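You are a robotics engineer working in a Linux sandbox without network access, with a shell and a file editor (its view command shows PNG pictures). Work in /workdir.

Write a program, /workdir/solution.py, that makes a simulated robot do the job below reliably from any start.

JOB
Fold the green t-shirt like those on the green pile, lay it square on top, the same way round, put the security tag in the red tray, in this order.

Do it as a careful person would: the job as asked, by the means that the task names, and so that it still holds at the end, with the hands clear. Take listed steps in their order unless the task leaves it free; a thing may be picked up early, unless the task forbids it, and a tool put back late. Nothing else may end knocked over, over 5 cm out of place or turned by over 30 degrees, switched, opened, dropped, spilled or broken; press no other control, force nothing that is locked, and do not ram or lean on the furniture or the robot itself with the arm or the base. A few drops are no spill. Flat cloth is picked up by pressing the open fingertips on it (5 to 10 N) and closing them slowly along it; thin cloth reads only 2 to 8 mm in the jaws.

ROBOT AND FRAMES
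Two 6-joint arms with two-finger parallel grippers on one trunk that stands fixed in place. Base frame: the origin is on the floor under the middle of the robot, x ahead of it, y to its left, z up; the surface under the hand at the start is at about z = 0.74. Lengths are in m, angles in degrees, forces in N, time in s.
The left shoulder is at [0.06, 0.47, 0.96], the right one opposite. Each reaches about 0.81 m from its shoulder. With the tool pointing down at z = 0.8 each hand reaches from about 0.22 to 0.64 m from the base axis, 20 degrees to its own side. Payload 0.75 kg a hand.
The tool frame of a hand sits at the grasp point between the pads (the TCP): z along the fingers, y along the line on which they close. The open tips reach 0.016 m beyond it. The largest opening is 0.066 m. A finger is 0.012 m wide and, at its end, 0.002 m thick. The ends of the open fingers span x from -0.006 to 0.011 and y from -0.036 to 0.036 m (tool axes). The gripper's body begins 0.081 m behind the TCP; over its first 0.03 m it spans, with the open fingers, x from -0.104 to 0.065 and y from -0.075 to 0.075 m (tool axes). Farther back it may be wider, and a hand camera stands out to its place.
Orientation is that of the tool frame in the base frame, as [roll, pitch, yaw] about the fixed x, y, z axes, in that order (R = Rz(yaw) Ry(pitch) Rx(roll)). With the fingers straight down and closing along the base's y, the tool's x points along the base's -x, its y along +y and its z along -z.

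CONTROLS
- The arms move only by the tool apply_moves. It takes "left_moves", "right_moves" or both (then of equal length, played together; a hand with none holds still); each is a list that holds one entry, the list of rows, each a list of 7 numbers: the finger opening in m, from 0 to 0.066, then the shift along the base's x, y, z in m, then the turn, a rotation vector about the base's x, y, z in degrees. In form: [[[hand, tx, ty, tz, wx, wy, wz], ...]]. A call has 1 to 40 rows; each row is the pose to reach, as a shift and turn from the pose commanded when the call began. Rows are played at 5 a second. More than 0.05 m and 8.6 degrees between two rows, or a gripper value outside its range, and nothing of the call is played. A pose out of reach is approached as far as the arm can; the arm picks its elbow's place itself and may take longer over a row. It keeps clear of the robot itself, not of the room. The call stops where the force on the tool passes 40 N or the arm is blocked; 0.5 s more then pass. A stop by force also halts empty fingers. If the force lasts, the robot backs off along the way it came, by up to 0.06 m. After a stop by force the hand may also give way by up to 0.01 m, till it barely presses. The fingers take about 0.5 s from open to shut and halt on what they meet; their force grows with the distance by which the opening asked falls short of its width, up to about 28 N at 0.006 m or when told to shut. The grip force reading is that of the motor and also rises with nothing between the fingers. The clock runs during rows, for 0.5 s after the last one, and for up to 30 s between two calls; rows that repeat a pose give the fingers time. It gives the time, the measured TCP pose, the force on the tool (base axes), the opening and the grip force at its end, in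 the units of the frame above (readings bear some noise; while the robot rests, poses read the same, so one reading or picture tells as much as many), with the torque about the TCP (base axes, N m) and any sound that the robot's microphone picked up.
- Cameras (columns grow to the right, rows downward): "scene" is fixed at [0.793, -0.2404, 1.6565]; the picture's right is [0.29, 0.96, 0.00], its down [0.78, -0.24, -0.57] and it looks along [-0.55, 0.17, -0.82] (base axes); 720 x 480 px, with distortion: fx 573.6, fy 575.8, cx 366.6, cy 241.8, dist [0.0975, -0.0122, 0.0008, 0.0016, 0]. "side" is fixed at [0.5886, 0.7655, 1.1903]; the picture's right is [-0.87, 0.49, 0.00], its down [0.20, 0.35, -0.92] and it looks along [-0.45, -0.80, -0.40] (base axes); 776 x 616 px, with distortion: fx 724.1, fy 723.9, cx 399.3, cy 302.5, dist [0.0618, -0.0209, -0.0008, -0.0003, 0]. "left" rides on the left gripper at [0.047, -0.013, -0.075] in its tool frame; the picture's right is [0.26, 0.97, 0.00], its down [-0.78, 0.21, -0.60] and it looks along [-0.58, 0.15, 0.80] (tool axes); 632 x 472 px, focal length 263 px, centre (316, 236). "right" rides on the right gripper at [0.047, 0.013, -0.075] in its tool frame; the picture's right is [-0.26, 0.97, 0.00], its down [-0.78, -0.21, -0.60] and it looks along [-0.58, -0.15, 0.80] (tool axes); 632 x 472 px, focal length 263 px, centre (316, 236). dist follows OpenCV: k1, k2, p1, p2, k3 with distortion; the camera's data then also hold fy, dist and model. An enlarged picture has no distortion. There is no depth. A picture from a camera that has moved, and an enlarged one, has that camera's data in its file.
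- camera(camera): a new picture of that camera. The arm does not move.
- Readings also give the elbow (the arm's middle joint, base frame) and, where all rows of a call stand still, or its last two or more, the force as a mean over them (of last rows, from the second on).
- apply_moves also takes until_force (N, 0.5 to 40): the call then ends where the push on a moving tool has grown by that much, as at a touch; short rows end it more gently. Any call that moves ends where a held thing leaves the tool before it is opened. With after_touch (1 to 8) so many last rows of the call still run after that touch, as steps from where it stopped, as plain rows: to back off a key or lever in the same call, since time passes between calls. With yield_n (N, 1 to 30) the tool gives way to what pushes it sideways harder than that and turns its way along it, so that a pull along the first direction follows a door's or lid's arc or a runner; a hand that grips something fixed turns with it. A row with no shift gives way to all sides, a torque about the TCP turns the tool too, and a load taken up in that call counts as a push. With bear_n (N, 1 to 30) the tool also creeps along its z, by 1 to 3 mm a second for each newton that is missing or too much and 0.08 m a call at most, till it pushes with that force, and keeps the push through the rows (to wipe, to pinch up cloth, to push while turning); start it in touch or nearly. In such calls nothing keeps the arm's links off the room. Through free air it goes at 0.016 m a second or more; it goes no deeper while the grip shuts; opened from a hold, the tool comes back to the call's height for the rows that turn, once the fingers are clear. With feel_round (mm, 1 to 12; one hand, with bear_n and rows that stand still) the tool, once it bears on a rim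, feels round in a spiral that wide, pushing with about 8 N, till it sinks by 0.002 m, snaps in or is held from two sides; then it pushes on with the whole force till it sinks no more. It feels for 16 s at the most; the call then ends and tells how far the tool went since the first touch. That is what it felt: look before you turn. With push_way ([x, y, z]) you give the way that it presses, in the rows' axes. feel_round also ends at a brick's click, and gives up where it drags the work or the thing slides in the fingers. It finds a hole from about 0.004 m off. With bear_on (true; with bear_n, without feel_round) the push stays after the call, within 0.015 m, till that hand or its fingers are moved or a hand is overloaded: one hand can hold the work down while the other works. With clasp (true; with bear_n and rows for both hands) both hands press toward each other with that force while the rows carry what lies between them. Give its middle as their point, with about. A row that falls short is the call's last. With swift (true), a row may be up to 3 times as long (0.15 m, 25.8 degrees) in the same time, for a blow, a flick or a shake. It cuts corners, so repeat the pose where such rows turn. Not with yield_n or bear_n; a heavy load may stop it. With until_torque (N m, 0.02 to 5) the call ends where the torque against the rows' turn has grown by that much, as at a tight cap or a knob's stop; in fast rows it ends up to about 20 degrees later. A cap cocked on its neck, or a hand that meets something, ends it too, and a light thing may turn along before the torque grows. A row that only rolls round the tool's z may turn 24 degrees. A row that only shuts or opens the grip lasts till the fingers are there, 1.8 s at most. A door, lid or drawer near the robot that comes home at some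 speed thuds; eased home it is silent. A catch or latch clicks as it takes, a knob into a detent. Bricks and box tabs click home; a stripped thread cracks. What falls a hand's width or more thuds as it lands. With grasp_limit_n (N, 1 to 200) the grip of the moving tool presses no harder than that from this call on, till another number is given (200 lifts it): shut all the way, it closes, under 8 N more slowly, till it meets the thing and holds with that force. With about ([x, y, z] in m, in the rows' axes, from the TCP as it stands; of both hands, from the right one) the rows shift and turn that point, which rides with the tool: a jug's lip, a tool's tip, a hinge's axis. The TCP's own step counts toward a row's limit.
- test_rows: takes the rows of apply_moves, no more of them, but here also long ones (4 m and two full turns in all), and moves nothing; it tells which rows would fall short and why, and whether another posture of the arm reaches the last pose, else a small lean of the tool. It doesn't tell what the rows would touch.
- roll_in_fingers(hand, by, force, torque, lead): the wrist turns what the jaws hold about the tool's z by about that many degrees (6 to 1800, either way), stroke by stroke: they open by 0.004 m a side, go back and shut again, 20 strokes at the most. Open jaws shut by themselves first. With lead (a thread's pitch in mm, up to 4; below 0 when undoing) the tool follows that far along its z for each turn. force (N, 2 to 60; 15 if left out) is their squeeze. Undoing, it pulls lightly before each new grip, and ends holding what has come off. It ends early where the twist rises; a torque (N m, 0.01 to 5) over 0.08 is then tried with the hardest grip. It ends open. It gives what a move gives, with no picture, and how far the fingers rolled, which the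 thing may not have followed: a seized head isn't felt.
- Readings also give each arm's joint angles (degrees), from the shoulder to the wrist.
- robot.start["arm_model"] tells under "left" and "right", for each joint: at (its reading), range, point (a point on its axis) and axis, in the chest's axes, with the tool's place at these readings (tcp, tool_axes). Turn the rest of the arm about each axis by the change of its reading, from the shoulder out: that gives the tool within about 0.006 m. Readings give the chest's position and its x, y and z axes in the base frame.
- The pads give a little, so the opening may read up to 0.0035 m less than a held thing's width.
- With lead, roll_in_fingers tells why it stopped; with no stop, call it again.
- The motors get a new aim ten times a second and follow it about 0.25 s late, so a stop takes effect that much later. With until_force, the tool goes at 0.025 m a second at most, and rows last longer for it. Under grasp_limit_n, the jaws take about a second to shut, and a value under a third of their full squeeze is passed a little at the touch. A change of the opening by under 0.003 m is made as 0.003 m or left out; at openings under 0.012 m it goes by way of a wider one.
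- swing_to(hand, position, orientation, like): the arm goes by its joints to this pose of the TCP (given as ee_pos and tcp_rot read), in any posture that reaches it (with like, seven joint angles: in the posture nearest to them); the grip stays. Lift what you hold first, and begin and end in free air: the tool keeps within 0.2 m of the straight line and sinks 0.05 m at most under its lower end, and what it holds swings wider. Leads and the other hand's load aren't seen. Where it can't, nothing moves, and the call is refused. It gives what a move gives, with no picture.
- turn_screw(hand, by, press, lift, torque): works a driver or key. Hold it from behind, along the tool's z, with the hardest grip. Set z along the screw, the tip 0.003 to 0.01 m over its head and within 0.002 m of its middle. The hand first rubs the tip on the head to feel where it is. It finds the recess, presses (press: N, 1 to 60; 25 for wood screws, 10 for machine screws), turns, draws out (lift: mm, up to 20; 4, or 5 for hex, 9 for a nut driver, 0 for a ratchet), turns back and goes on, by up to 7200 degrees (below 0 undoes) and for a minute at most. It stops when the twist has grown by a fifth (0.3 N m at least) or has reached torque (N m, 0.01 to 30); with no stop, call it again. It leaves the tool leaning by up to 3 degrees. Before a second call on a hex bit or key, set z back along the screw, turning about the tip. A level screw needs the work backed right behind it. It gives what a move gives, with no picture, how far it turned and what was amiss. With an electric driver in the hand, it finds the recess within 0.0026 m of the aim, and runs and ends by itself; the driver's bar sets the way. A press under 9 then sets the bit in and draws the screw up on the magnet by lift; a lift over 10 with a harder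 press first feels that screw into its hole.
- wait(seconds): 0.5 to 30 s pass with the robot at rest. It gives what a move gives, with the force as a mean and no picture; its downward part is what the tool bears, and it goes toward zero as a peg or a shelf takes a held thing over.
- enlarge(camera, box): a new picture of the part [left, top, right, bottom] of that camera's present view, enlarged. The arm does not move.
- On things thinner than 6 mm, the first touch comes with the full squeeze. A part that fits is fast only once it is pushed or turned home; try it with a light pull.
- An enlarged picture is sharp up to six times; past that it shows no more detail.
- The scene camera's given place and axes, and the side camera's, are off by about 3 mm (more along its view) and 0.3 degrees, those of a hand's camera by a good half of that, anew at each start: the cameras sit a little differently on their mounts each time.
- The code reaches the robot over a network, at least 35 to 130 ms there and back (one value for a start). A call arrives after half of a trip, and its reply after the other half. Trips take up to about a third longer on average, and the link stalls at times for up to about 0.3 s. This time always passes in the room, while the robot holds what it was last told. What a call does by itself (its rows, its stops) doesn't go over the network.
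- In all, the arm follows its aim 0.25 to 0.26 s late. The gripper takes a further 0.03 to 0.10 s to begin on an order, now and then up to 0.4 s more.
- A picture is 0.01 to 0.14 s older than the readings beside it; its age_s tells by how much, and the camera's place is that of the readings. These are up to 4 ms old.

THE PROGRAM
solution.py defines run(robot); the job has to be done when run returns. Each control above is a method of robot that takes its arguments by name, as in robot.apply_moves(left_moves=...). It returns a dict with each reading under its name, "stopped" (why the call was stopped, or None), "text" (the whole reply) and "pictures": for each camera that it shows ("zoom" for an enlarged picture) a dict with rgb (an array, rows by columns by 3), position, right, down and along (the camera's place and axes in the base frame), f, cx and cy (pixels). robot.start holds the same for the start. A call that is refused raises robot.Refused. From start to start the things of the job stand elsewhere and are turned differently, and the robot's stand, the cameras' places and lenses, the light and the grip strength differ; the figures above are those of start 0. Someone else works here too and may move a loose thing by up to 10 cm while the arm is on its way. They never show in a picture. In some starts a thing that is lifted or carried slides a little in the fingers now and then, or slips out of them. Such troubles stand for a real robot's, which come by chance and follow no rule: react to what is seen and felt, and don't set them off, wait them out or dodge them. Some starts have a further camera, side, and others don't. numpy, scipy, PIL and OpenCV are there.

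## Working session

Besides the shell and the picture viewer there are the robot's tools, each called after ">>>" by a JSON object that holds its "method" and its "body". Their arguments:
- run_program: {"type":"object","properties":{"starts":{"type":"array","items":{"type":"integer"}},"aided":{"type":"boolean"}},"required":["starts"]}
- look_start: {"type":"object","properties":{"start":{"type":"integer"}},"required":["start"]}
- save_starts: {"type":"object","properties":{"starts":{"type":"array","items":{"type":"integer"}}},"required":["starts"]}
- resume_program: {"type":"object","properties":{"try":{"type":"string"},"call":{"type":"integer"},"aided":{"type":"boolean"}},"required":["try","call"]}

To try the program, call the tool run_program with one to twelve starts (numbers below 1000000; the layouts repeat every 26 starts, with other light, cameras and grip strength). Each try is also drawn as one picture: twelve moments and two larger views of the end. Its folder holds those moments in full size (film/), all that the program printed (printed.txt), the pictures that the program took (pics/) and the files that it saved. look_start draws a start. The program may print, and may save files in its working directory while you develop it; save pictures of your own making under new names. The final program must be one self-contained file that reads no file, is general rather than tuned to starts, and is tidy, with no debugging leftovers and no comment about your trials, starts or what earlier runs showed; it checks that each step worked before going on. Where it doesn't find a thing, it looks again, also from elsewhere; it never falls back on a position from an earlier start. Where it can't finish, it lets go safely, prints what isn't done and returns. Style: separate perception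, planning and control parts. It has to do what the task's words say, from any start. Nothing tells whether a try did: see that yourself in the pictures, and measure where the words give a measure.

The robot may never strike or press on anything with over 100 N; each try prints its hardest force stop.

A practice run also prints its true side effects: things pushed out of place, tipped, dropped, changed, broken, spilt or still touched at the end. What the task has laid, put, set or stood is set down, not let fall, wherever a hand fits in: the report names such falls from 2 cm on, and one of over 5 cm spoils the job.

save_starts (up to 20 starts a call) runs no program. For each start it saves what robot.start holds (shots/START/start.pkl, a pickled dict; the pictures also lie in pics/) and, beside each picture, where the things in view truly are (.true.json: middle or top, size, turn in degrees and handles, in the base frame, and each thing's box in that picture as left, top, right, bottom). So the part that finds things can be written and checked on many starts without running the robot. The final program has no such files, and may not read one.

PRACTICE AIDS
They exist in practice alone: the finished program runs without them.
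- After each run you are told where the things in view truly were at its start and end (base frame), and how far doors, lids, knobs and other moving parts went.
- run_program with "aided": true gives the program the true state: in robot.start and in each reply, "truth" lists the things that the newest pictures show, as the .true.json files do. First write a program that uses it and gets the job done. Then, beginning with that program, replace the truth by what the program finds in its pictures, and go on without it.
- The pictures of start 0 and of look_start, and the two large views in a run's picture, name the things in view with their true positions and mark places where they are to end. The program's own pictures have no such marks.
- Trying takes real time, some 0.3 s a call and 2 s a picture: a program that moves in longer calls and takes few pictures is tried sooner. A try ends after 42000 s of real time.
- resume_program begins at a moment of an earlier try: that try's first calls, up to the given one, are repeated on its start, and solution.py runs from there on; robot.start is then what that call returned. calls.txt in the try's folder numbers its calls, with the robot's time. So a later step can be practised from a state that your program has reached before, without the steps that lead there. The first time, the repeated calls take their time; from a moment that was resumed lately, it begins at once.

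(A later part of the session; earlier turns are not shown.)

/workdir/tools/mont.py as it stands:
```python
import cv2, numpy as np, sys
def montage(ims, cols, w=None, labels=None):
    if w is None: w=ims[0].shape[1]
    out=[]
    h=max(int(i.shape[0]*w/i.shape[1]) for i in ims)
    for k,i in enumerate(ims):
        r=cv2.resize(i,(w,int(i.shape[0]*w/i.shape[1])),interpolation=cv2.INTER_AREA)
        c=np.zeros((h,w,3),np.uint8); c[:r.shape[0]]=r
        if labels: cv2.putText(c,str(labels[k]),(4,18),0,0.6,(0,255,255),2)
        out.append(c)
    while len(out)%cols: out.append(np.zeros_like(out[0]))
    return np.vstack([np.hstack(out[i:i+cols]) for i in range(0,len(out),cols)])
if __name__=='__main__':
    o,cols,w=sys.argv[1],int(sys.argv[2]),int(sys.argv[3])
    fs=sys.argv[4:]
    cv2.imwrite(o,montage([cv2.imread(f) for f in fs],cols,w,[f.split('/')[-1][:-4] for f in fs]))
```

View /workdir/view/a.png

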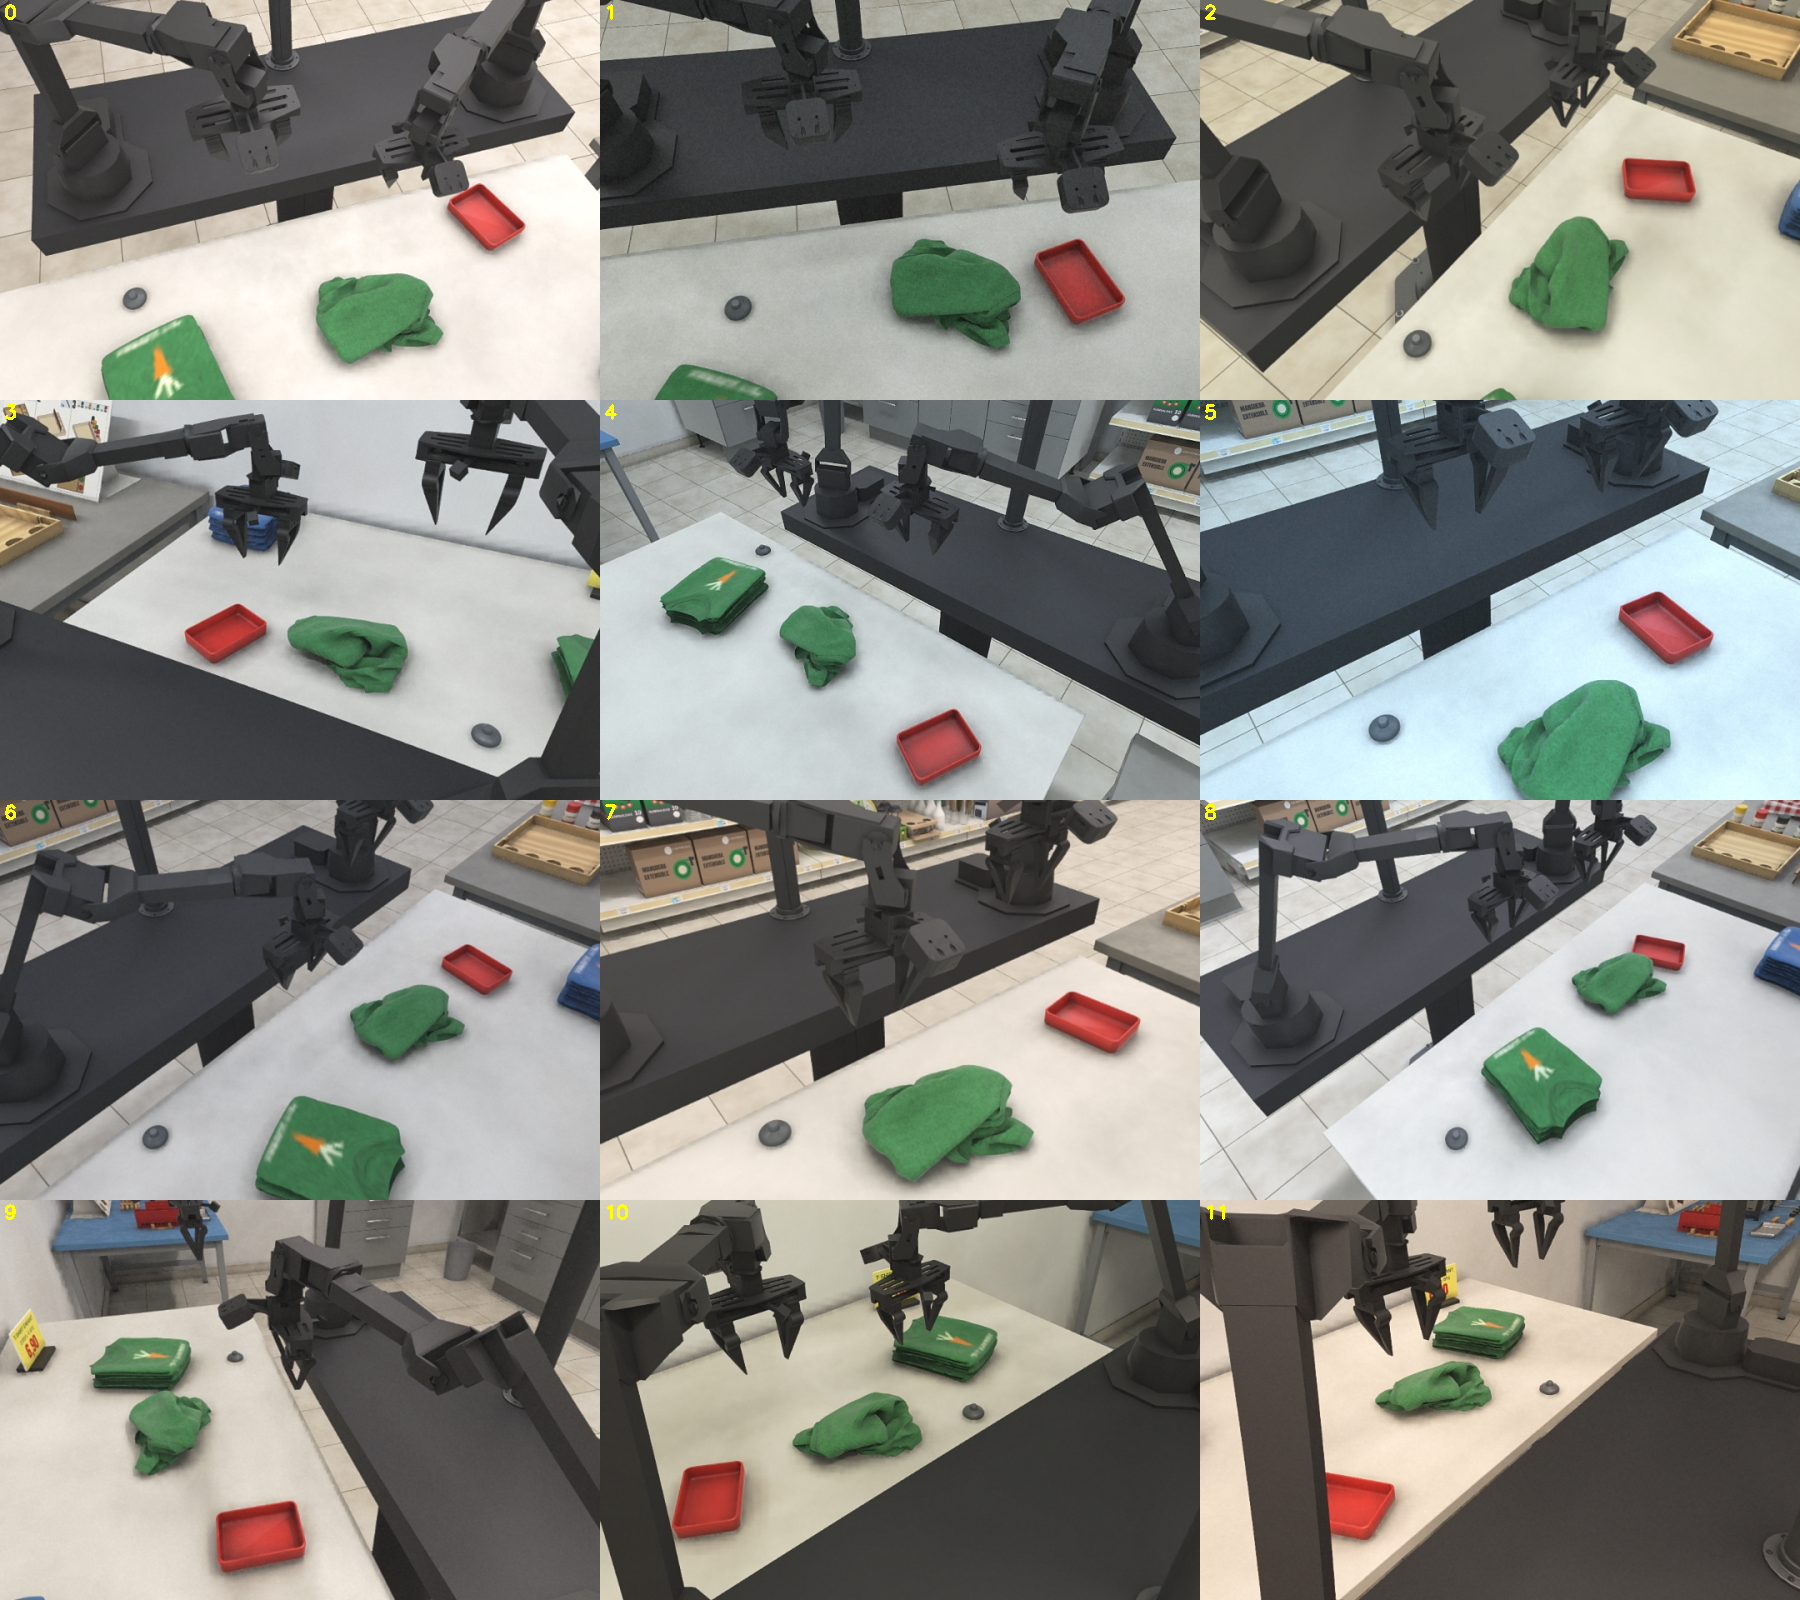

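View /workdir/view/b.png

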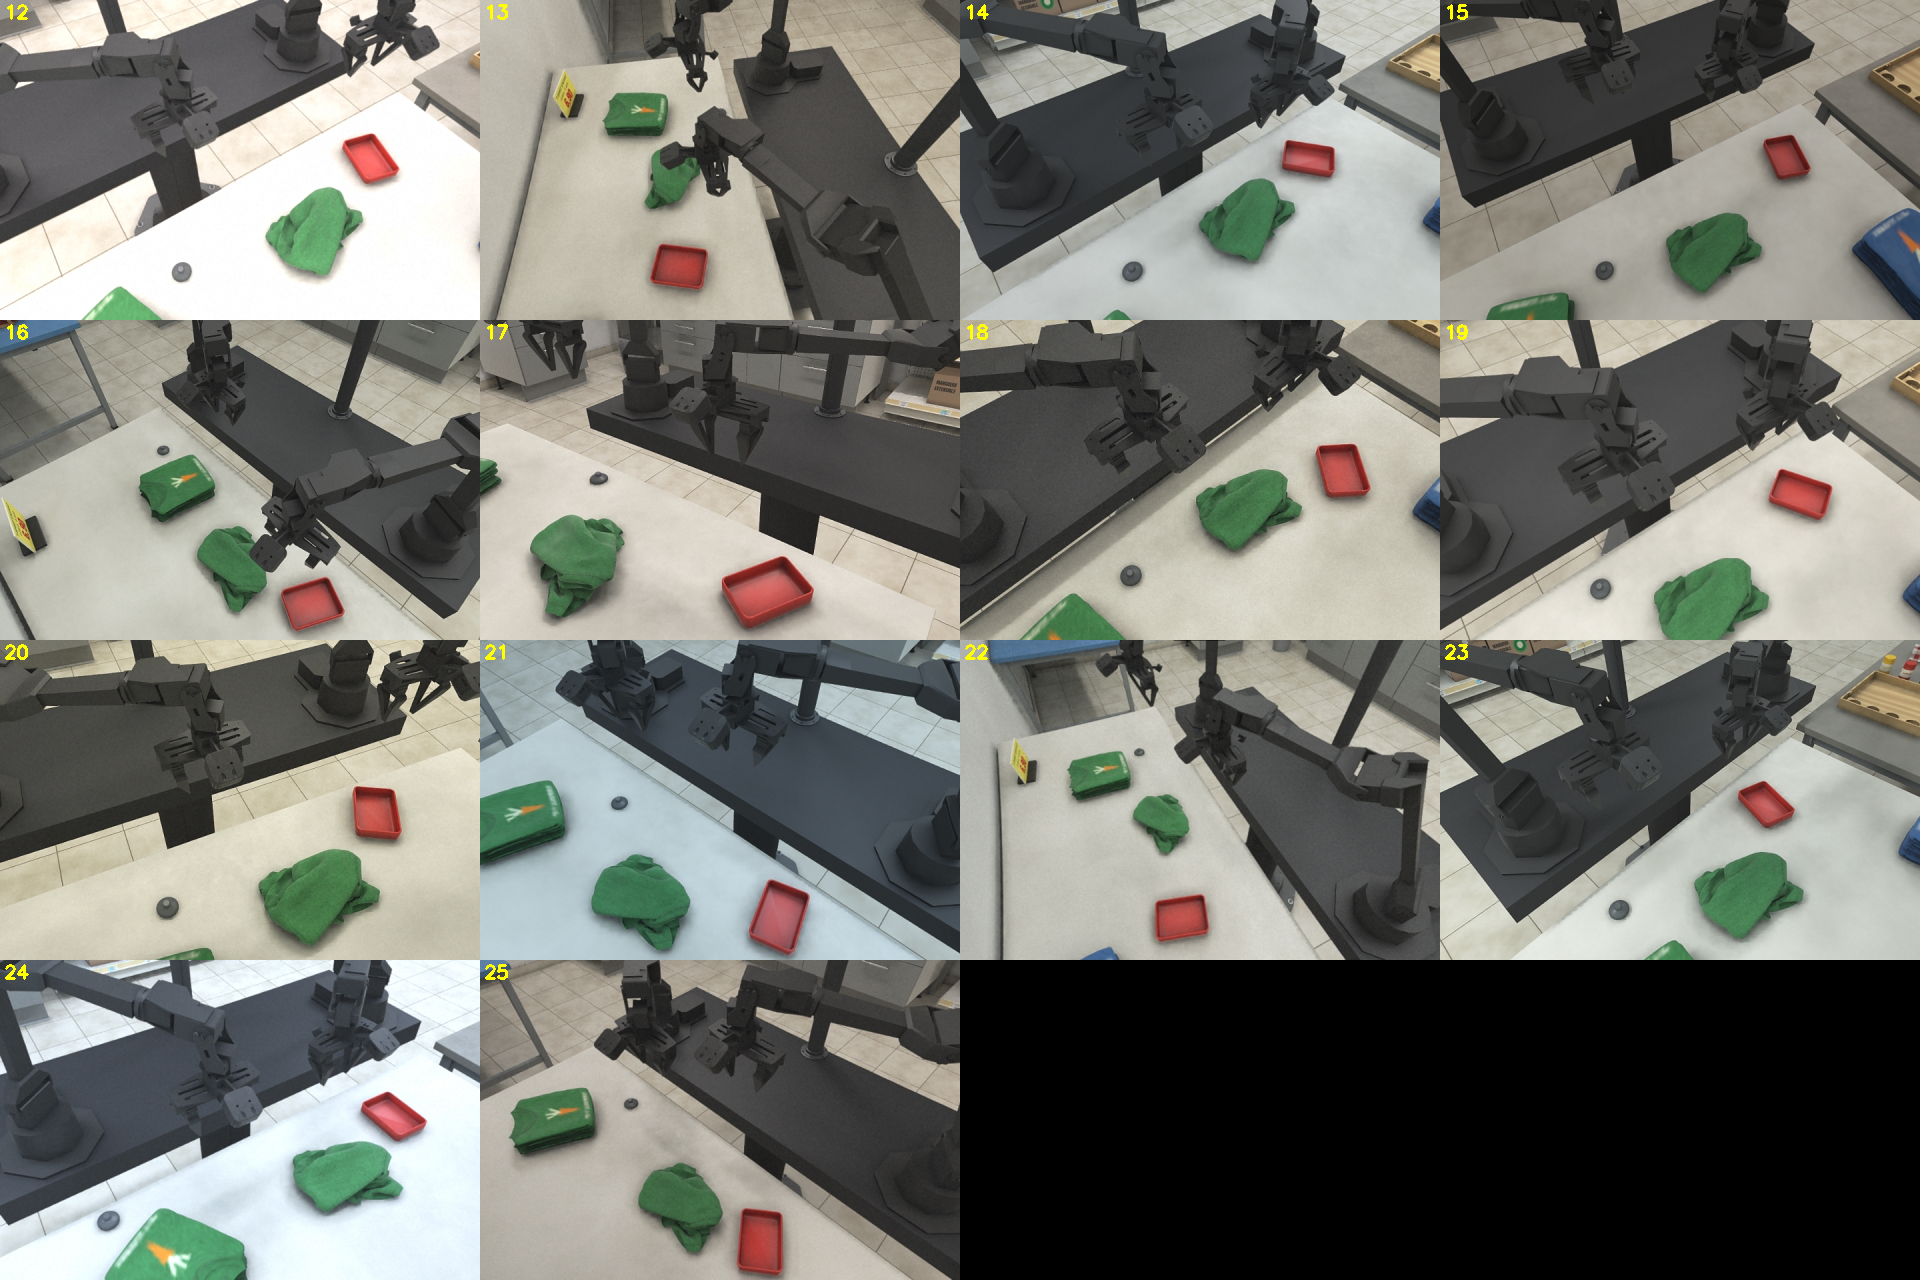

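```bash
cd /workdir; python3 -c "
import sys; sys.path.insert(0,'tools')
from mont import *
import pickle, json, glob
S=[pickle.load(open(f'shots/{i}/start.pkl','rb')) for i in range(26)]
cv2.imwrite('view/a.png',montage([s['pictures']['side']['rgb'][:,:,::-1] for s in S[:24]],6,310,list(range(24))))
np.set_printoptions(precision=3,suppress=True,linewidth=200)
for i,s in enumerate(S):
    T={}
    for f in glob.glob(f'shots/{i}/pics/*.true.json'):
        for t in json.load(open(f))['things']:
            if 'centre' in t: T[t['name']]=t
    t=T['green t-shirt']; c=np.array(t['centre']); oc=np.array(t['own_corners'])-c; n=np.array(t['neck'])-c
    d=oc[2]-oc[0]
    print(i, round(np.degrees(np.arctan2(d[1],d[0])),1), oc.ravel(), n, s['pictures']['side']['position'], s['pictures']['side']['f'], s['pictures']['scene']['f'], s['pictures']['left']['f'])
"
```

```text
0 85.6 [ 0.053 -0.057 -0.026 -0.037 -0.022 -0.027  0.062  0.06  -0.027  0.046  0.017  0.009] [0.036 0.026 0.001] [0.589 0.765 1.19 ] 724.1 573.6 262.8
1 60.6 [ 0.024 -0.074 -0.026 -0.043 -0.004 -0.027  0.082  0.029 -0.027  0.049 -0.003  0.008] [0.043 0.008 0.001] [ 0.725 -0.642  1.215] 751.9 631.5 262.8
2 100.7 [ 0.066 -0.04  -0.026 -0.029 -0.031 -0.027  0.044  0.076 -0.027  0.04   0.03   0.008] [0.028 0.035 0.001] [0.784 0.957 1.146] 830.9 573.1 262.8
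3 102.8 [ 0.068 -0.037 -0.026 -0.028 -0.032 -0.027  0.042  0.077 -0.027  0.039  0.031  0.008] [0.027 0.036 0.001] [0.648 0.957 1.166] 830.9 631.5 262.8
4 71.1 [ 0.038 -0.068 -0.026 -0.04  -0.012 -0.027  0.076  0.043 -0.027  0.05   0.006  0.009] [0.042 0.016 0.001] [ 0.149 -1.411  1.223] 830.9 481.7 262.8
5 95.4 [ 0.062 -0.047 -0.026 -0.032 -0.028 -0.027  0.051  0.07  -0.027  0.043  0.025  0.008] [0.031 0.031 0.001] [0.714 0.613 1.045] 746.2 631.5 262.8
6 66.9 [ 0.032 -0.071 -0.026 -0.042 -0.01  -0.027  0.078  0.037 -0.027  0.05   0.001  0.008] [0.042 0.012 0.001] [0.487 0.955 1.19 ] 696.0 582.8 262.8
7 71.3 [ 0.038 -0.068 -0.026 -0.04  -0.012 -0.027  0.076  0.044 -0.027  0.05   0.006  0.008] [0.042 0.017 0.001] [0.747 0.642 1.158] 716.1 631.5 262.8
8 71.3 [ 0.038 -0.068 -0.026 -0.04  -0.012 -0.027  0.076  0.044 -0.027  0.05   0.006  0.008] [0.042 0.016 0.001] [0.257 0.902 1.218] 682.6 482.3 262.8
9 93.4 [ 0.061 -0.049 -0.026 -0.033 -0.027 -0.027  0.054  0.068 -0.027  0.044  0.023  0.008] [0.033 0.03  0.001] [-0.142 -1.183  1.416] 830.9 514.2 262.8
10 90.5 [ 0.058 -0.052 -0.026 -0.034 -0.025 -0.027  0.057  0.066 -0.027  0.045  0.022  0.009] [0.034 0.029 0.001] [0.593 0.822 1.151] 723.0 631.5 262.8
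11 79.2 [ 0.047 -0.062 -0.026 -0.039 -0.018 -0.027  0.069  0.053 -0.027  0.048  0.012  0.009] [0.039 0.021 0.001] [ 0.288 -0.759  1.222] 701.5 580.3 262.8
12 107.8 [ 0.071 -0.032 -0.026 -0.025 -0.034 -0.027  0.035  0.08  -0.027  0.037  0.034  0.008] [0.024 0.038 0.001] [0.733 0.843 1.221] 732.2 559.5 262.8
13 79.3 [ 0.047 -0.063 -0.026 -0.039 -0.018 -0.027  0.069  0.053 -0.027  0.048  0.012  0.008] [0.039 0.021 0.001] [ 0.312 -0.902  1.211] 707.5 440.2 262.8
14 100.7 [ 0.066 -0.04  -0.026 -0.029 -0.03  -0.027  0.044  0.076 -0.027  0.04   0.03   0.008] [0.028 0.035 0.001] [ 0.248 -0.865  1.173] 709.6 523.2 262.8
15 90.0 [ 0.058 -0.052 -0.026 -0.035 -0.025 -0.027  0.058  0.066 -0.027  0.045  0.021  0.008] [0.034 0.029 0.001] [0.074 0.69  1.212] 698.9 505.6 262.8
16 80.7 [ 0.048 -0.061 -0.026 -0.038 -0.019 -0.027  0.067  0.055 -0.027  0.048  0.013  0.009] [0.038 0.022 0.001] [ 0.326 -0.891  1.059] 779.3 471.2 262.8
17 63.2 [ 0.028 -0.073 -0.026 -0.042 -0.007 -0.027  0.081  0.032 -0.027  0.05  -0.001  0.009] [0.044 0.01  0.001] [ 0.264 -0.852  1.244] 701.0 601.3 262.8
18 77.3 [ 0.045 -0.064 -0.026 -0.039 -0.016 -0.027  0.071  0.051 -0.027  0.049  0.011  0.009] [0.04  0.021 0.001] [ 0.08  -0.761  1.133] 764.7 603.2 262.8
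19 89.0 [ 0.057 -0.053 -0.026 -0.035 -0.024 -0.027  0.059  0.064 -0.027  0.046  0.02   0.008] [0.035 0.028 0.001] [0.315 0.815 1.105] 702.4 568.0 262.8
20 98.3 [ 0.065 -0.044 -0.026 -0.03  -0.029 -0.027  0.048  0.073 -0.027  0.042  0.027  0.008] [0.03  0.033 0.001] [0.784 0.802 1.061] 791.9 616.6 262.8
21 99.9 [ 0.066 -0.041 -0.026 -0.03  -0.03  -0.027  0.046  0.074 -0.027  0.041  0.029  0.009] [0.029 0.034 0.001] [ 0.514 -0.739  1.084] 722.9 553.0 262.8
22 102.7 [ 0.068 -0.038 -0.026 -0.028 -0.031 -0.027  0.042  0.077 -0.027  0.04   0.031  0.008] [0.027 0.036 0.001] [0.039 0.716 1.144] 761.0 423.9 262.8
23 74.2 [ 0.041 -0.066 -0.026 -0.04  -0.015 -0.027  0.073  0.047 -0.027  0.049  0.008  0.008] [0.04  0.018 0.001] [0.754 0.469 1.147] 819.5 518.0 262.8
24 71.1 [ 0.038 -0.068 -0.026 -0.04  -0.012 -0.027  0.076  0.043 -0.027  0.05   0.006  0.009] [0.042 0.016 0.001] [0.713 0.688 1.091] 727.1 609.1 262.8
25 91.9 [ 0.059 -0.05  -0.026 -0.034 -0.025 -0.027  0.055  0.068 -0.027  0.044  0.023  0.008] [0.033 0.03  0.001] [ 0.514 -0.823  1.069] 735.2 503.7 262.8
```

View /workdir/view/a.png

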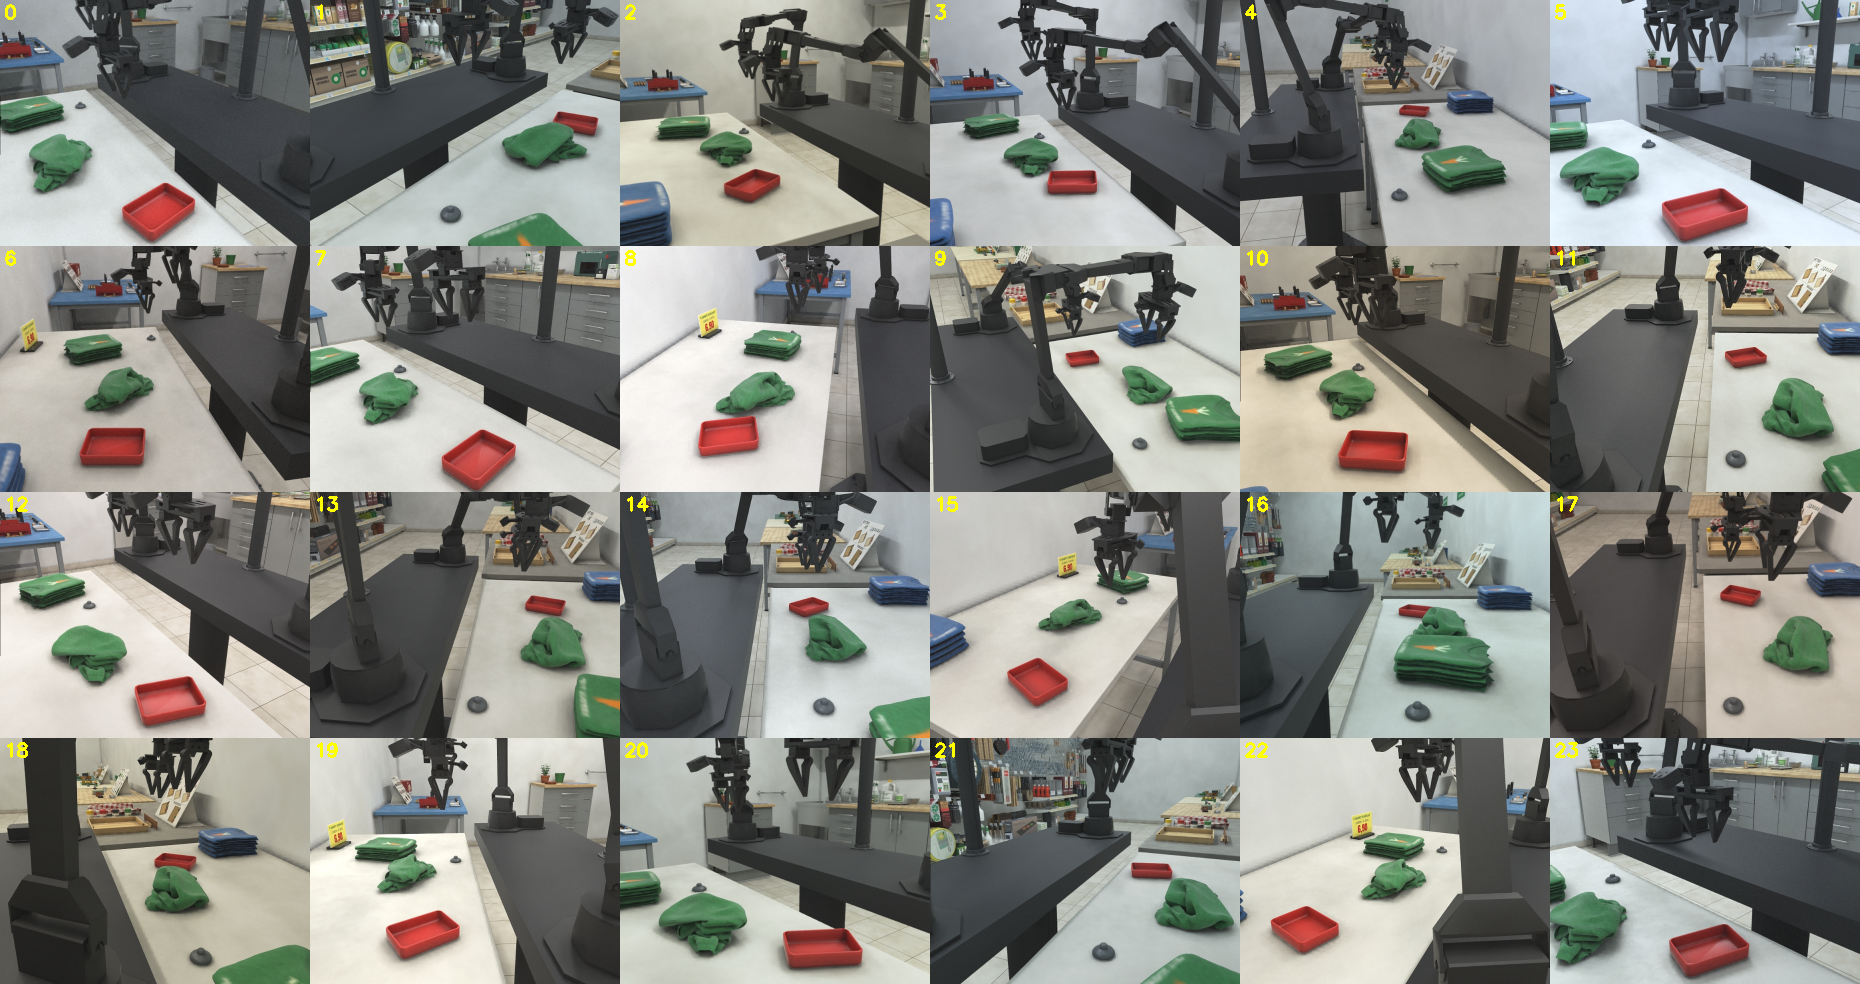

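```bash
cd /workdir; which gcc cc g++ clang tcc; python3 -c "import numba" ; python3 -c "import matplotlib"; free -g | head -2
mkdir -p dev; cat > dev/base0.py <<'E'
import time, pickle
import numpy as np, cv2
from scipy.spatial.transform import Rotation as Rot, Slerp
np.set_printoptions(precision=4, suppress=True, linewidth=200)
HANDS=('left','right')
DOWN=np.diag([-1.,1.,-1.])
def tool(yaw=0., lean=0., lean_to=0.):
    """Fingers down, turned by yaw, then leaned so that they point toward the heading lean_to."""
    a=np.radians(lean_to)
    ax=np.array([np.sin(a),-np.cos(a),0])
    return Rot.from_rotvec(ax*np.radians(lean)).as_matrix()@Rot.from_euler('z',yaw,degrees=True).as_matrix()@DOWN
class Bot:
    def __init__(s,robot):
        s.r=robot; s.last=robot.start; s.n=0
        s.grip={h:(0.066 if s.last[h+'_width']>0.03 else 0.0) for h in HANDS}
        s.log=[]
    def pos(s,h): return np.array(s.last[h+'_ee_pos'])
    def rot(s,h): return Rot.from_euler('xyz',s.last[h+'_tcp_rot'],degrees=True).as_matrix()
    def call(s,name,**k):
        t=time.time()
        r=getattr(s.r,name)(**k)
        if 'left_ee_pos' in r: s.last=r
        s.dt=time.time()-t
        return r
    def show(s,tag=''):
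        r=s.last
        print(f"[{tag}] t={r['time_s']} real={s.dt:.1f} stop={r['stopped']} pics={list(r.get('pictures',{}))}")
        for h in HANDS: print('   ',h,r[h+'_ee_pos'],r[h+'_tcp_rot'],'F',r[h+'_wrist_force'],'w',r[h+'_width'],r[h+'_gripper_force'],r[h+'_joint angles'])
        for t in r.get('truth',[]) if isinstance(r.get('truth',[]),list) else r['truth'].get('things',[]):
            if t['name']=='green t-shirt': print('    ',{k:v for k,v in t.items() if k not in('name','box')})
    def move(s,goals,step=0.04,turn=8.,hold=0,**opt):
        """goals: hand -> (pos or None, R or None, grip or None)"""
        D={};n=1
        for h,(p,R,g) in goals.items():
            d=np.zeros(3) if p is None else np.array(p)-s.pos(h)
            w=np.zeros(3) if R is None else Rot.from_matrix(R@s.rot(h).T).as_rotvec(degrees=True)
            if g is not None: s.grip[h]=g
            D[h]=(d,w); n=max(n,int(np.ceil(np.linalg.norm(d)/step)),int(np.ceil(np.linalg.norm(w)/turn)))
        k={h+'_moves':[[[s.grip[h],*map(float,d*min(i,n)/n),*map(float,w*min(i,n)/n)] for i in range(1,n+1+hold)]] for h,(d,w) in D.items()}
        return s.call('apply_moves',**k,**opt)
    def pic(s,c,name=None):
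        r=s.call('camera',camera=c); p=r['pictures'][c]
        if name: pickle.dump(r,open(name+'.pkl','wb'))
        return p
E
cat > dev/e1.py <<'E'
def run(robot):
    b=Bot(robot)
    print(type(robot.start['truth']), robot.start['truth'])
    b.move({'left':([0.35,0.35,1.15],None,None),'right':([0.42,-0.1,1.0],tool(45,20,50),None)}); b.show('a')
    print(b.last['text']); print({k:v for k,v in b.last.items() if k not in('text','pictures')})
    b.pic('scene'); b.show('pic')
    b.move({'right':([0.49,0.0,0.86],tool(45,25,48),None)}); b.show('b')
    b.pic('right')
    b.move({'right':([0.49,0.0,0.785],None,None)},step=0.02); b.show('c')
    b.move({'right':(None,None,0.0)},hold=3); b.show('d')
    b.pic('side')
    b.move({'right':([0.42,-0.05,1.05],None,None)}); b.show('e')
    b.pic('side'); b.pic('scene')
    b.move({'right':([0.42,-0.05,1.3],tool(45,60,48),None)}); b.show('f')
    b.pic('side'); b.pic('scene'); b.pic('left')
    b.show('end')
E
cat dev/base0.py dev/e1.py > solution.py
```

```text
               total        used        free      shared  buff/cache   available
Mem:               3           0           3           0           0           3
which: no gcc in (/usr/local/sbin:/usr/local/bin:/usr/sbin:/usr/bin:/sbin:/bin)
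which: no cc in (/usr/local/sbin:/usr/local/bin:/usr/sbin:/usr/bin:/sbin:/bin)
which: no g++ in (/usr/local/sbin:/usr/local/bin:/usr/sbin:/usr/bin:/sbin:/bin)
which: no clang in (/usr/local/sbin:/usr/local/bin:/usr/sbin:/usr/bin:/sbin:/bin)
which: no tcc in (/usr/local/sbin:/usr/local/bin:/usr/sbin:/usr/bin:/sbin:/bin)
Traceback (most recent call last):
  File "<string>", line 1, in <module>
    import numba
ModuleNotFoundError: No module named 'numba'
Traceback (most recent call last):
  File "<string>", line 1, in <module>
    import matplotlib
ModuleNotFoundError: No module named 'matplotlib'
```

>>> {"method": "run_program", "body": {"starts": [0], "aided": true}}

```text
start 0: the program ran to its end; ended at 12 s after 14 calls; force stops 0; side effects: gt tee is still touched; picture: runs/004_start0/film.png
truly, at the start (base frame, m): green t-shirt middle [0.485, 0.009, 0.768], its own corners (two of the hem, then the upper outer ends) [[0.538, -0.048, 0.742], [0.448, -0.013, 0.741], [0.547, 0.069, 0.741], [0.531, 0.026, 0.777]], the middle of its top edge [0.521, 0.035, 0.769], 22% lying open; security tag middle [0.309, -0.448, 0.751], turned 12.0 degrees; red tray top [0.339, 0.314, 0.744], turned 105.0 degrees; red tray middle [0.339, 0.314, 0.755], turned -75.0 degrees; folded green t-shirt middle [0.516, -0.397, 0.792], turned -78.0 degrees
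truly, at the end (base frame, m): green t-shirt middle [0.443, -0.029, 1.243], its own corners (two of the hem, then the upper outer ends) [[0.512, -0.047, 1.158], [0.431, -0.014, 1.095], [0.506, -0.036, 1.162], [0.468, -0.017, 1.316]], the middle of its top edge [0.461, -0.019, 1.3], 13% lying open; security tag middle [0.309, -0.448, 0.751], turned 12.0 degrees; red tray top [0.339, 0.314, 0.744], turned 105.0 degrees; red tray middle [0.339, 0.314, 0.755], turned -75.0 degrees
767]}
[d] t=7.9 real=21.2 stop=None pics=[]
    left [0.3508, 0.3449, 1.1498] [179.3, -1.4, 179.9] F [-0.5, -0.6, -4.0] w 0.066 0.1 [23.4, -4.8, 0.0, 78.2, -0.1, 108.2, 23.2]
    right [0.4899, 0.0033, 0.7871] [178.5, 24.7, -135.3] F [-6.2, -6.3, 1.0] w 0.0076 25.7 [47.7, 54.8, 0.0, 57.9, 0.3, 42.6, 2.4]
     {'centre': [0.484, 0.008, 0.764], 'corners': [[0.389, -0.081, 0.744], [0.54, -0.079, 0.745], [0.552, 0.107, 0.756], [0.451, 0.085, 0.788]], 'top_z': 0.807, 'own_corners': [[0.537, -0.043, 0.742], [0.446, -0.014, 0.741], [0.547, 0.068, 0.741], [0.535, 0.027, 0.77]], 'lies_open': 0.2, 'neck': [0.518, 0.034, 0.766]}
[e] t=9.9 real=18.4 stop=None pics=[]
    left [0.3508, 0.3449, 1.1498] [179.3, -1.3, 179.9] F [0.3, -0.2, -4.3] w 0.066 0.0 [23.4, -4.8, 0.0, 78.2, -0.1, 108.2, 23.2]
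    right [0.4255, -0.0459, 1.0342] [178.7, 23.0, -135.2] F [0.4, 0.0, -5.2] w 0.0076 25.1 [49.4, 25.4, 0.0, 62.2, -0.5, 69.5, 4.3]
     {'centre': [0.423, -0.048, 0.958], 'corners': [[0.357, -0.152, 0.871], [0.385, -0.157, 0.879], [0.498, 0.015, 0.893], [0.398, 0.03, 0.96]], 'top_z': 1.047, 'own_corners': [[0.474, -0.094, 0.871], [0.4, -0.051, 0.808], [0.475, -0.049, 0.863], [0.465, -0.019, 1.009]], 'lies_open': 0.13, 'neck': [0.454, -0.026, 0.997]}
[f] t=11.9 real=18.2 stop=None pics=[]
    left [0.3508, 0.3449, 1.1498] [179.3, -1.3, 179.9] F [-0.2, 0.8, -4.2] w 0.066 0.0 [23.4, -4.8, 0.0, 78.2, -0.1, 108.2, 23.2]
    right [0.4196, -0.0483, 1.314] [174.6, 61.1, -138.2] F [-5.0, -5.4, -6.7] w 0.0076 25.1 [50.2, 15.4, 0.0, 38.5, -2.1, 65.0, 4.9]
     {'centre': [0.444, -0.028, 1.243], 'corners': [[0.367, -0.046, 1.241], [0.445, -0.109, 1.125], [0.541, 0.022, 1.212], [0.419, 0.049, 1.268]], 'top_z': 1.332, 'own_corners': [[0.518, -0.043, 1.16], [0.445, -0.007, 1.094], [0.513, -0.03, 1.165], [0.467, -0.017, 1.316]], 'lies_open': 0.13, 'neck': [0.461, -0.019, 1.3]}
[end] t=11.9 real=1.1 stop=None pics=[]
    left [0.3508, 0.3449, 1.1498] [179.3, -1.3, 179.9] F [-0.2, 0.8, -4.2] w 0.066 0.0 [23.4, -4.8, 0.0, 78.2, -0.1, 108.2, 23.2]
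    right [0.4196, -0.0483, 1.314] [174.6, 61.1, -138.2] F [-5.0, -5.4, -6.7] w 0.0076 25.1 [50.2, 15.4, 0.0, 38.5, -2.1, 65.0, 4.9]
     {'centre': [0.444, -0.028, 1.243], 'corners': [[0.367, -0.046, 1.241], [0.445, -0.109, 1.125], [0.541, 0.022, 1.212], [0.419, 0.049, 1.268]], 'top_z': 1.332, 'own_corners': [[0.518, -0.043, 1.16], [0.445, -0.007, 1.094], [0.513, -0.03, 1.165], [0.467, -0.017, 1.316]], 'lies_open': 0.13, 'neck': [0.461, -0.019, 1.3]}
```

```bash
cd /workdir; ls runs/004_start0 runs/004_start0/pics; head -c 3800 runs/004_start0/printed.txt | tail -c 2900; cat runs/004_start0/calls.txt | cut -c1-200
```

```text
runs/004_start0:
calls.txt
film
film.png
pics
printed.txt
solution.py

runs/004_start0/pics:
000_left.json
000_left.png
000_right.json
000_right.png
000_scene.json
000_scene.png
000_side.json
000_side.png
002_scene.json
002_scene.png
004_right.json
004_right.png
008_side.json
008_side.png
010_side.json
010_side.png
011_scene.json
011_scene.png
013_side.json
013_side.png
014_scene.json
014_scene.png
015_left.json
015_left.png
0 stop=None pics=[]
    left [0.3507, 0.3447, 1.149] [179.3, -1.4, -180.0] F [0.3, -1.0, -3.7] w 0.066 0.0 [23.4, -4.8, 0.0, 78.4, -0.1, 108.0, 23.3]
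    right [0.4184, -0.1016, 1.0009] [177.6, 19.6, -135.4] F [0.0, 1.3, 2.5] w 0.066 0.1 [44.9, 18.1, 0.0, 79.2, 2.6, 63.3, -0.9]
     {'centre': [0.485, 0.009, 0.768], 'corners': [[0.387, -0.078, 0.744], [0.546, -0.094, 0.757], [0.556, 0.107, 0.755], [0.453, 0.103, 0.783]], 'top_z': 0.819, 'own_corners': [[0.538, -0.048, 0.742], [0.448, -0.013, 0.741], [0.547, 0.069, 0.741], [0.531, 0.026, 0.777]], 'lies_open': 0.22, 'neck': [0.521, 0.035, 0.769]}
time_s: 2.3
left_ee_pos: [0.3507, 0.3447, 1.149]
left_tcp_rot: [179.3, -1.4, -180.0]
left_wrist_force: [0.3, -1.0, -3.7]
left_wrist_torque: [-0.05, -0.18, -0.01]
left_width: 0.066
left_gripper_force: 0.0
left_joint angles: [23.4, -4.8, 0.0, 78.4, -0.1, 108.0, 23.3]
left_elbow: [0.091, 0.456, 1.264]
right_ee_pos: [0.4184, -0.1016, 1.0009]
right_tcp_rot: [177.6, 19.6, -135.4]
right_wrist_force: [0.0, 1.3, 2.5]
right_wrist_torque: [-0.21, 0.09, 0.02]
right_width: 0.066
right_gripper_force: 0.1
right_joint angles: [44.9, 18.1, 0.0, 79.2, 2.6, 63.3, -0.9]
right_elbow: [0.1661, -0.3639, 1.2269]
left joints allow a turn about the tool's z of: [190.0, -150.0]
right joints allow a turn about the tool's z of: [170.0, -170.0]
chest position: [0.0001, -0.0001, 0.9601]
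chest axes: [[1.0, 0.0, 0.0], [0.0, 1.0, 0.0], [0.0, 0.0, 1.0]]
{'stopped': None, 'time_s': 2.3, 'left_ee_pos': [0.3507, 0.3447, 1.149], 'left_tcp_rot': [179.3, -1.4, -180.0], 'left_wrist_force': [0.3, -1.0, -3.7], 'left_wrist_torque': [-0.05, -0.18, -0.01], 'left_width': 0.066, 'left_gripper_force': 0.0, 'left_joint angles': [23.4, -4.8, 0.0, 78.4, -0.1, 108.0, 23.3], 'left_elbow': [0.091, 0.456, 1.264], 'right_ee_pos': [0.4184, -0.1016, 1.0009], 'right_tcp_rot': [177.6, 19.6, -135.4], 'right_wrist_force': [0.0, 1.3, 2.5], 'right_wrist_torque': [-0.21, 0.09, 0.02], 'right_width': 0.066, 'right_gripper_force': 0.1, 'right_joint angles': [44.9, 18.1, 0.0, 79.2, 2.6, 63.3, -0.9], 'right_elbow': [0.1661, -0.3639, 1.2269], "left joints allow a turn about the tool's z of": [190.0, -150.0], "right joints allow a turn about the tool's z of": [170.0, -170.0], 'chest position': [0.0001, -0.0001, 0.9601], 'chest axes': [[1.0, 0.0, 0.0], [0.0, 1.0, 0.0], [0.0, 0.0, 1.0]], 'truth': [{'name': 'green t-shirt', 'centre': [0.485, 0.009, 0.768], 'corners': [[0.387, -0.078, 0.744], [0.546, -0.094, 0.757], [0.556, 0.107, 0.755], [0.453, 0.103, 0.783]], 'top_z': 0.819, 'own_corners': [[0.538, -0.048, 0.742], [0.448, -0.013, 0.741], [0.547, 0.069, 0.741], [0.531, 0.026, 0.777]], 'lies_open': 0.22, 'neck': [0.521, 0.035, 0.769]}, {'name': 'security tag', 'centre': [0.309, -0.448, 0.751], 'size': [0.046, 0.046, 0.023], 'yaw': 12.0, 'tilt': 0, 'foot_top_z': [0.74, 0.763]}, {'name': 'red tray', 'top': [0.339, 0.314, 0.744], 'size'1 2.3 s apply_moves
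2 2.3 s camera
3 3.9 s apply_moves
4 4.0 s camera
5 5.3 s apply_moves
6 7.9 s apply_moves
7 7.9 s camera
8 9.9 s apply_moves
9 9.9 s camera
10 10.0 s camera
11 11.9 s apply_moves
12 12.0 s camera
13 12.1 s camera
14 12.1 s camera
```

View /workdir/runs/004_start0/film.png

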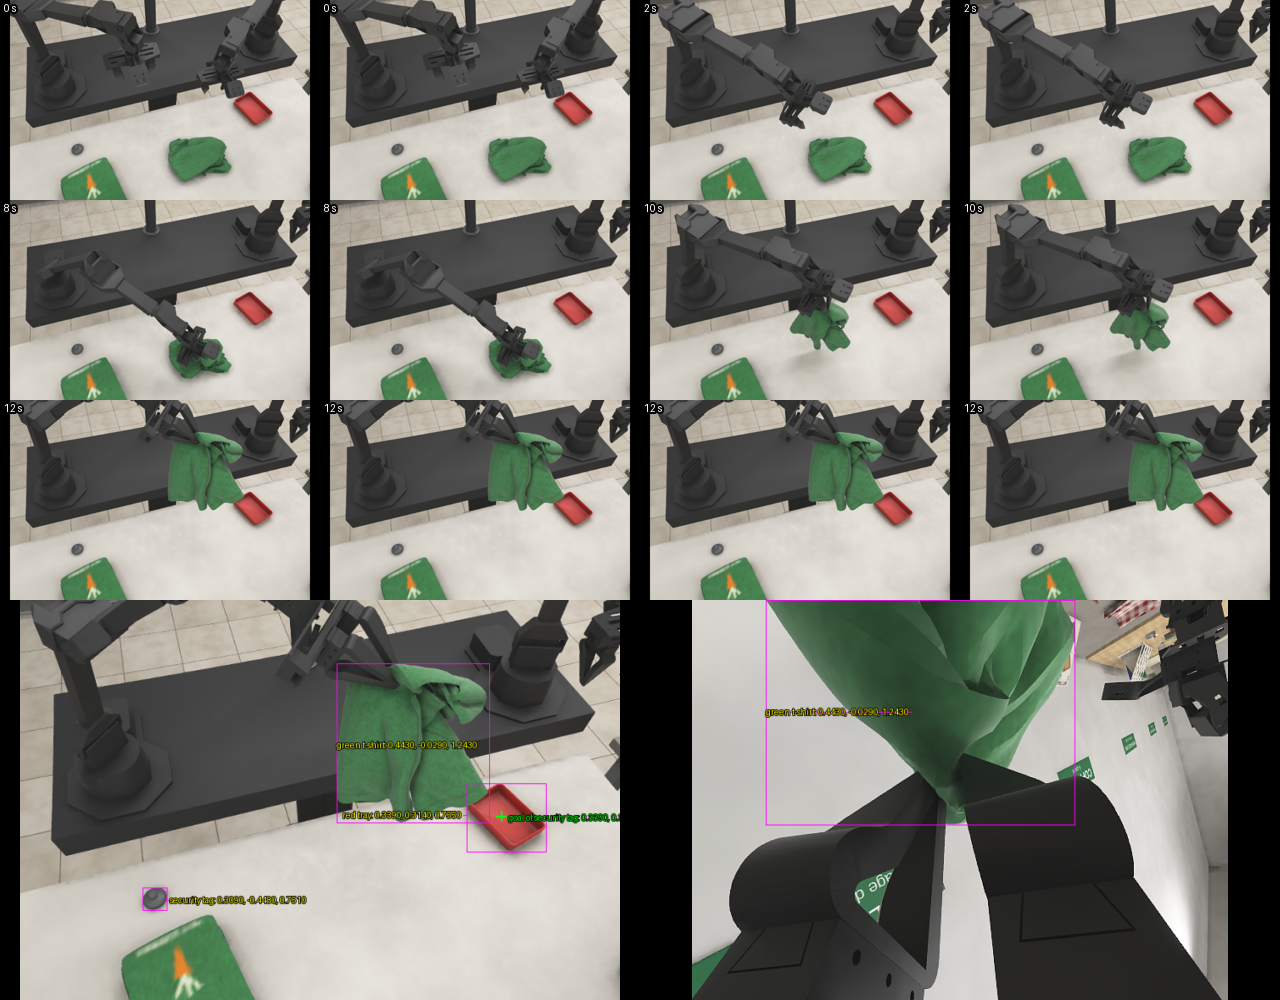

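```bash
cd /workdir; grep -E '^\[.*real' runs/004_start0/printed.txt | cut -c1-80; ls runs/004_start0/film; python3 tools/mont.py view/a.png 3 600 runs/004_start0/pics/00{2_scene,4_right,8_side}.png runs/004_start0/pics/01{0_side,4_scene,5_left}.png
```

```text
[a] t=2.3 real=1.0 stop=None pics=[]
[pic] t=2.3 real=0.6 stop=None pics=[]
[b] t=3.9 real=0.7 stop=None pics=[]
[c] t=5.3 real=4.8 stop=None pics=[]
[d] t=7.9 real=21.2 stop=None pics=[]
[e] t=9.9 real=18.4 stop=None pics=[]
[f] t=11.9 real=18.2 stop=None pics=[]
[end] t=11.9 real=1.1 stop=None pics=[]
00_0s.png
01_0s.png
02_2s.png
03_2s.png
04_8s.png
05_8s.png
06_10s.png
07_10s.png
08_12s.png
09_12s.png
10_12s.png
11_12s.png
```

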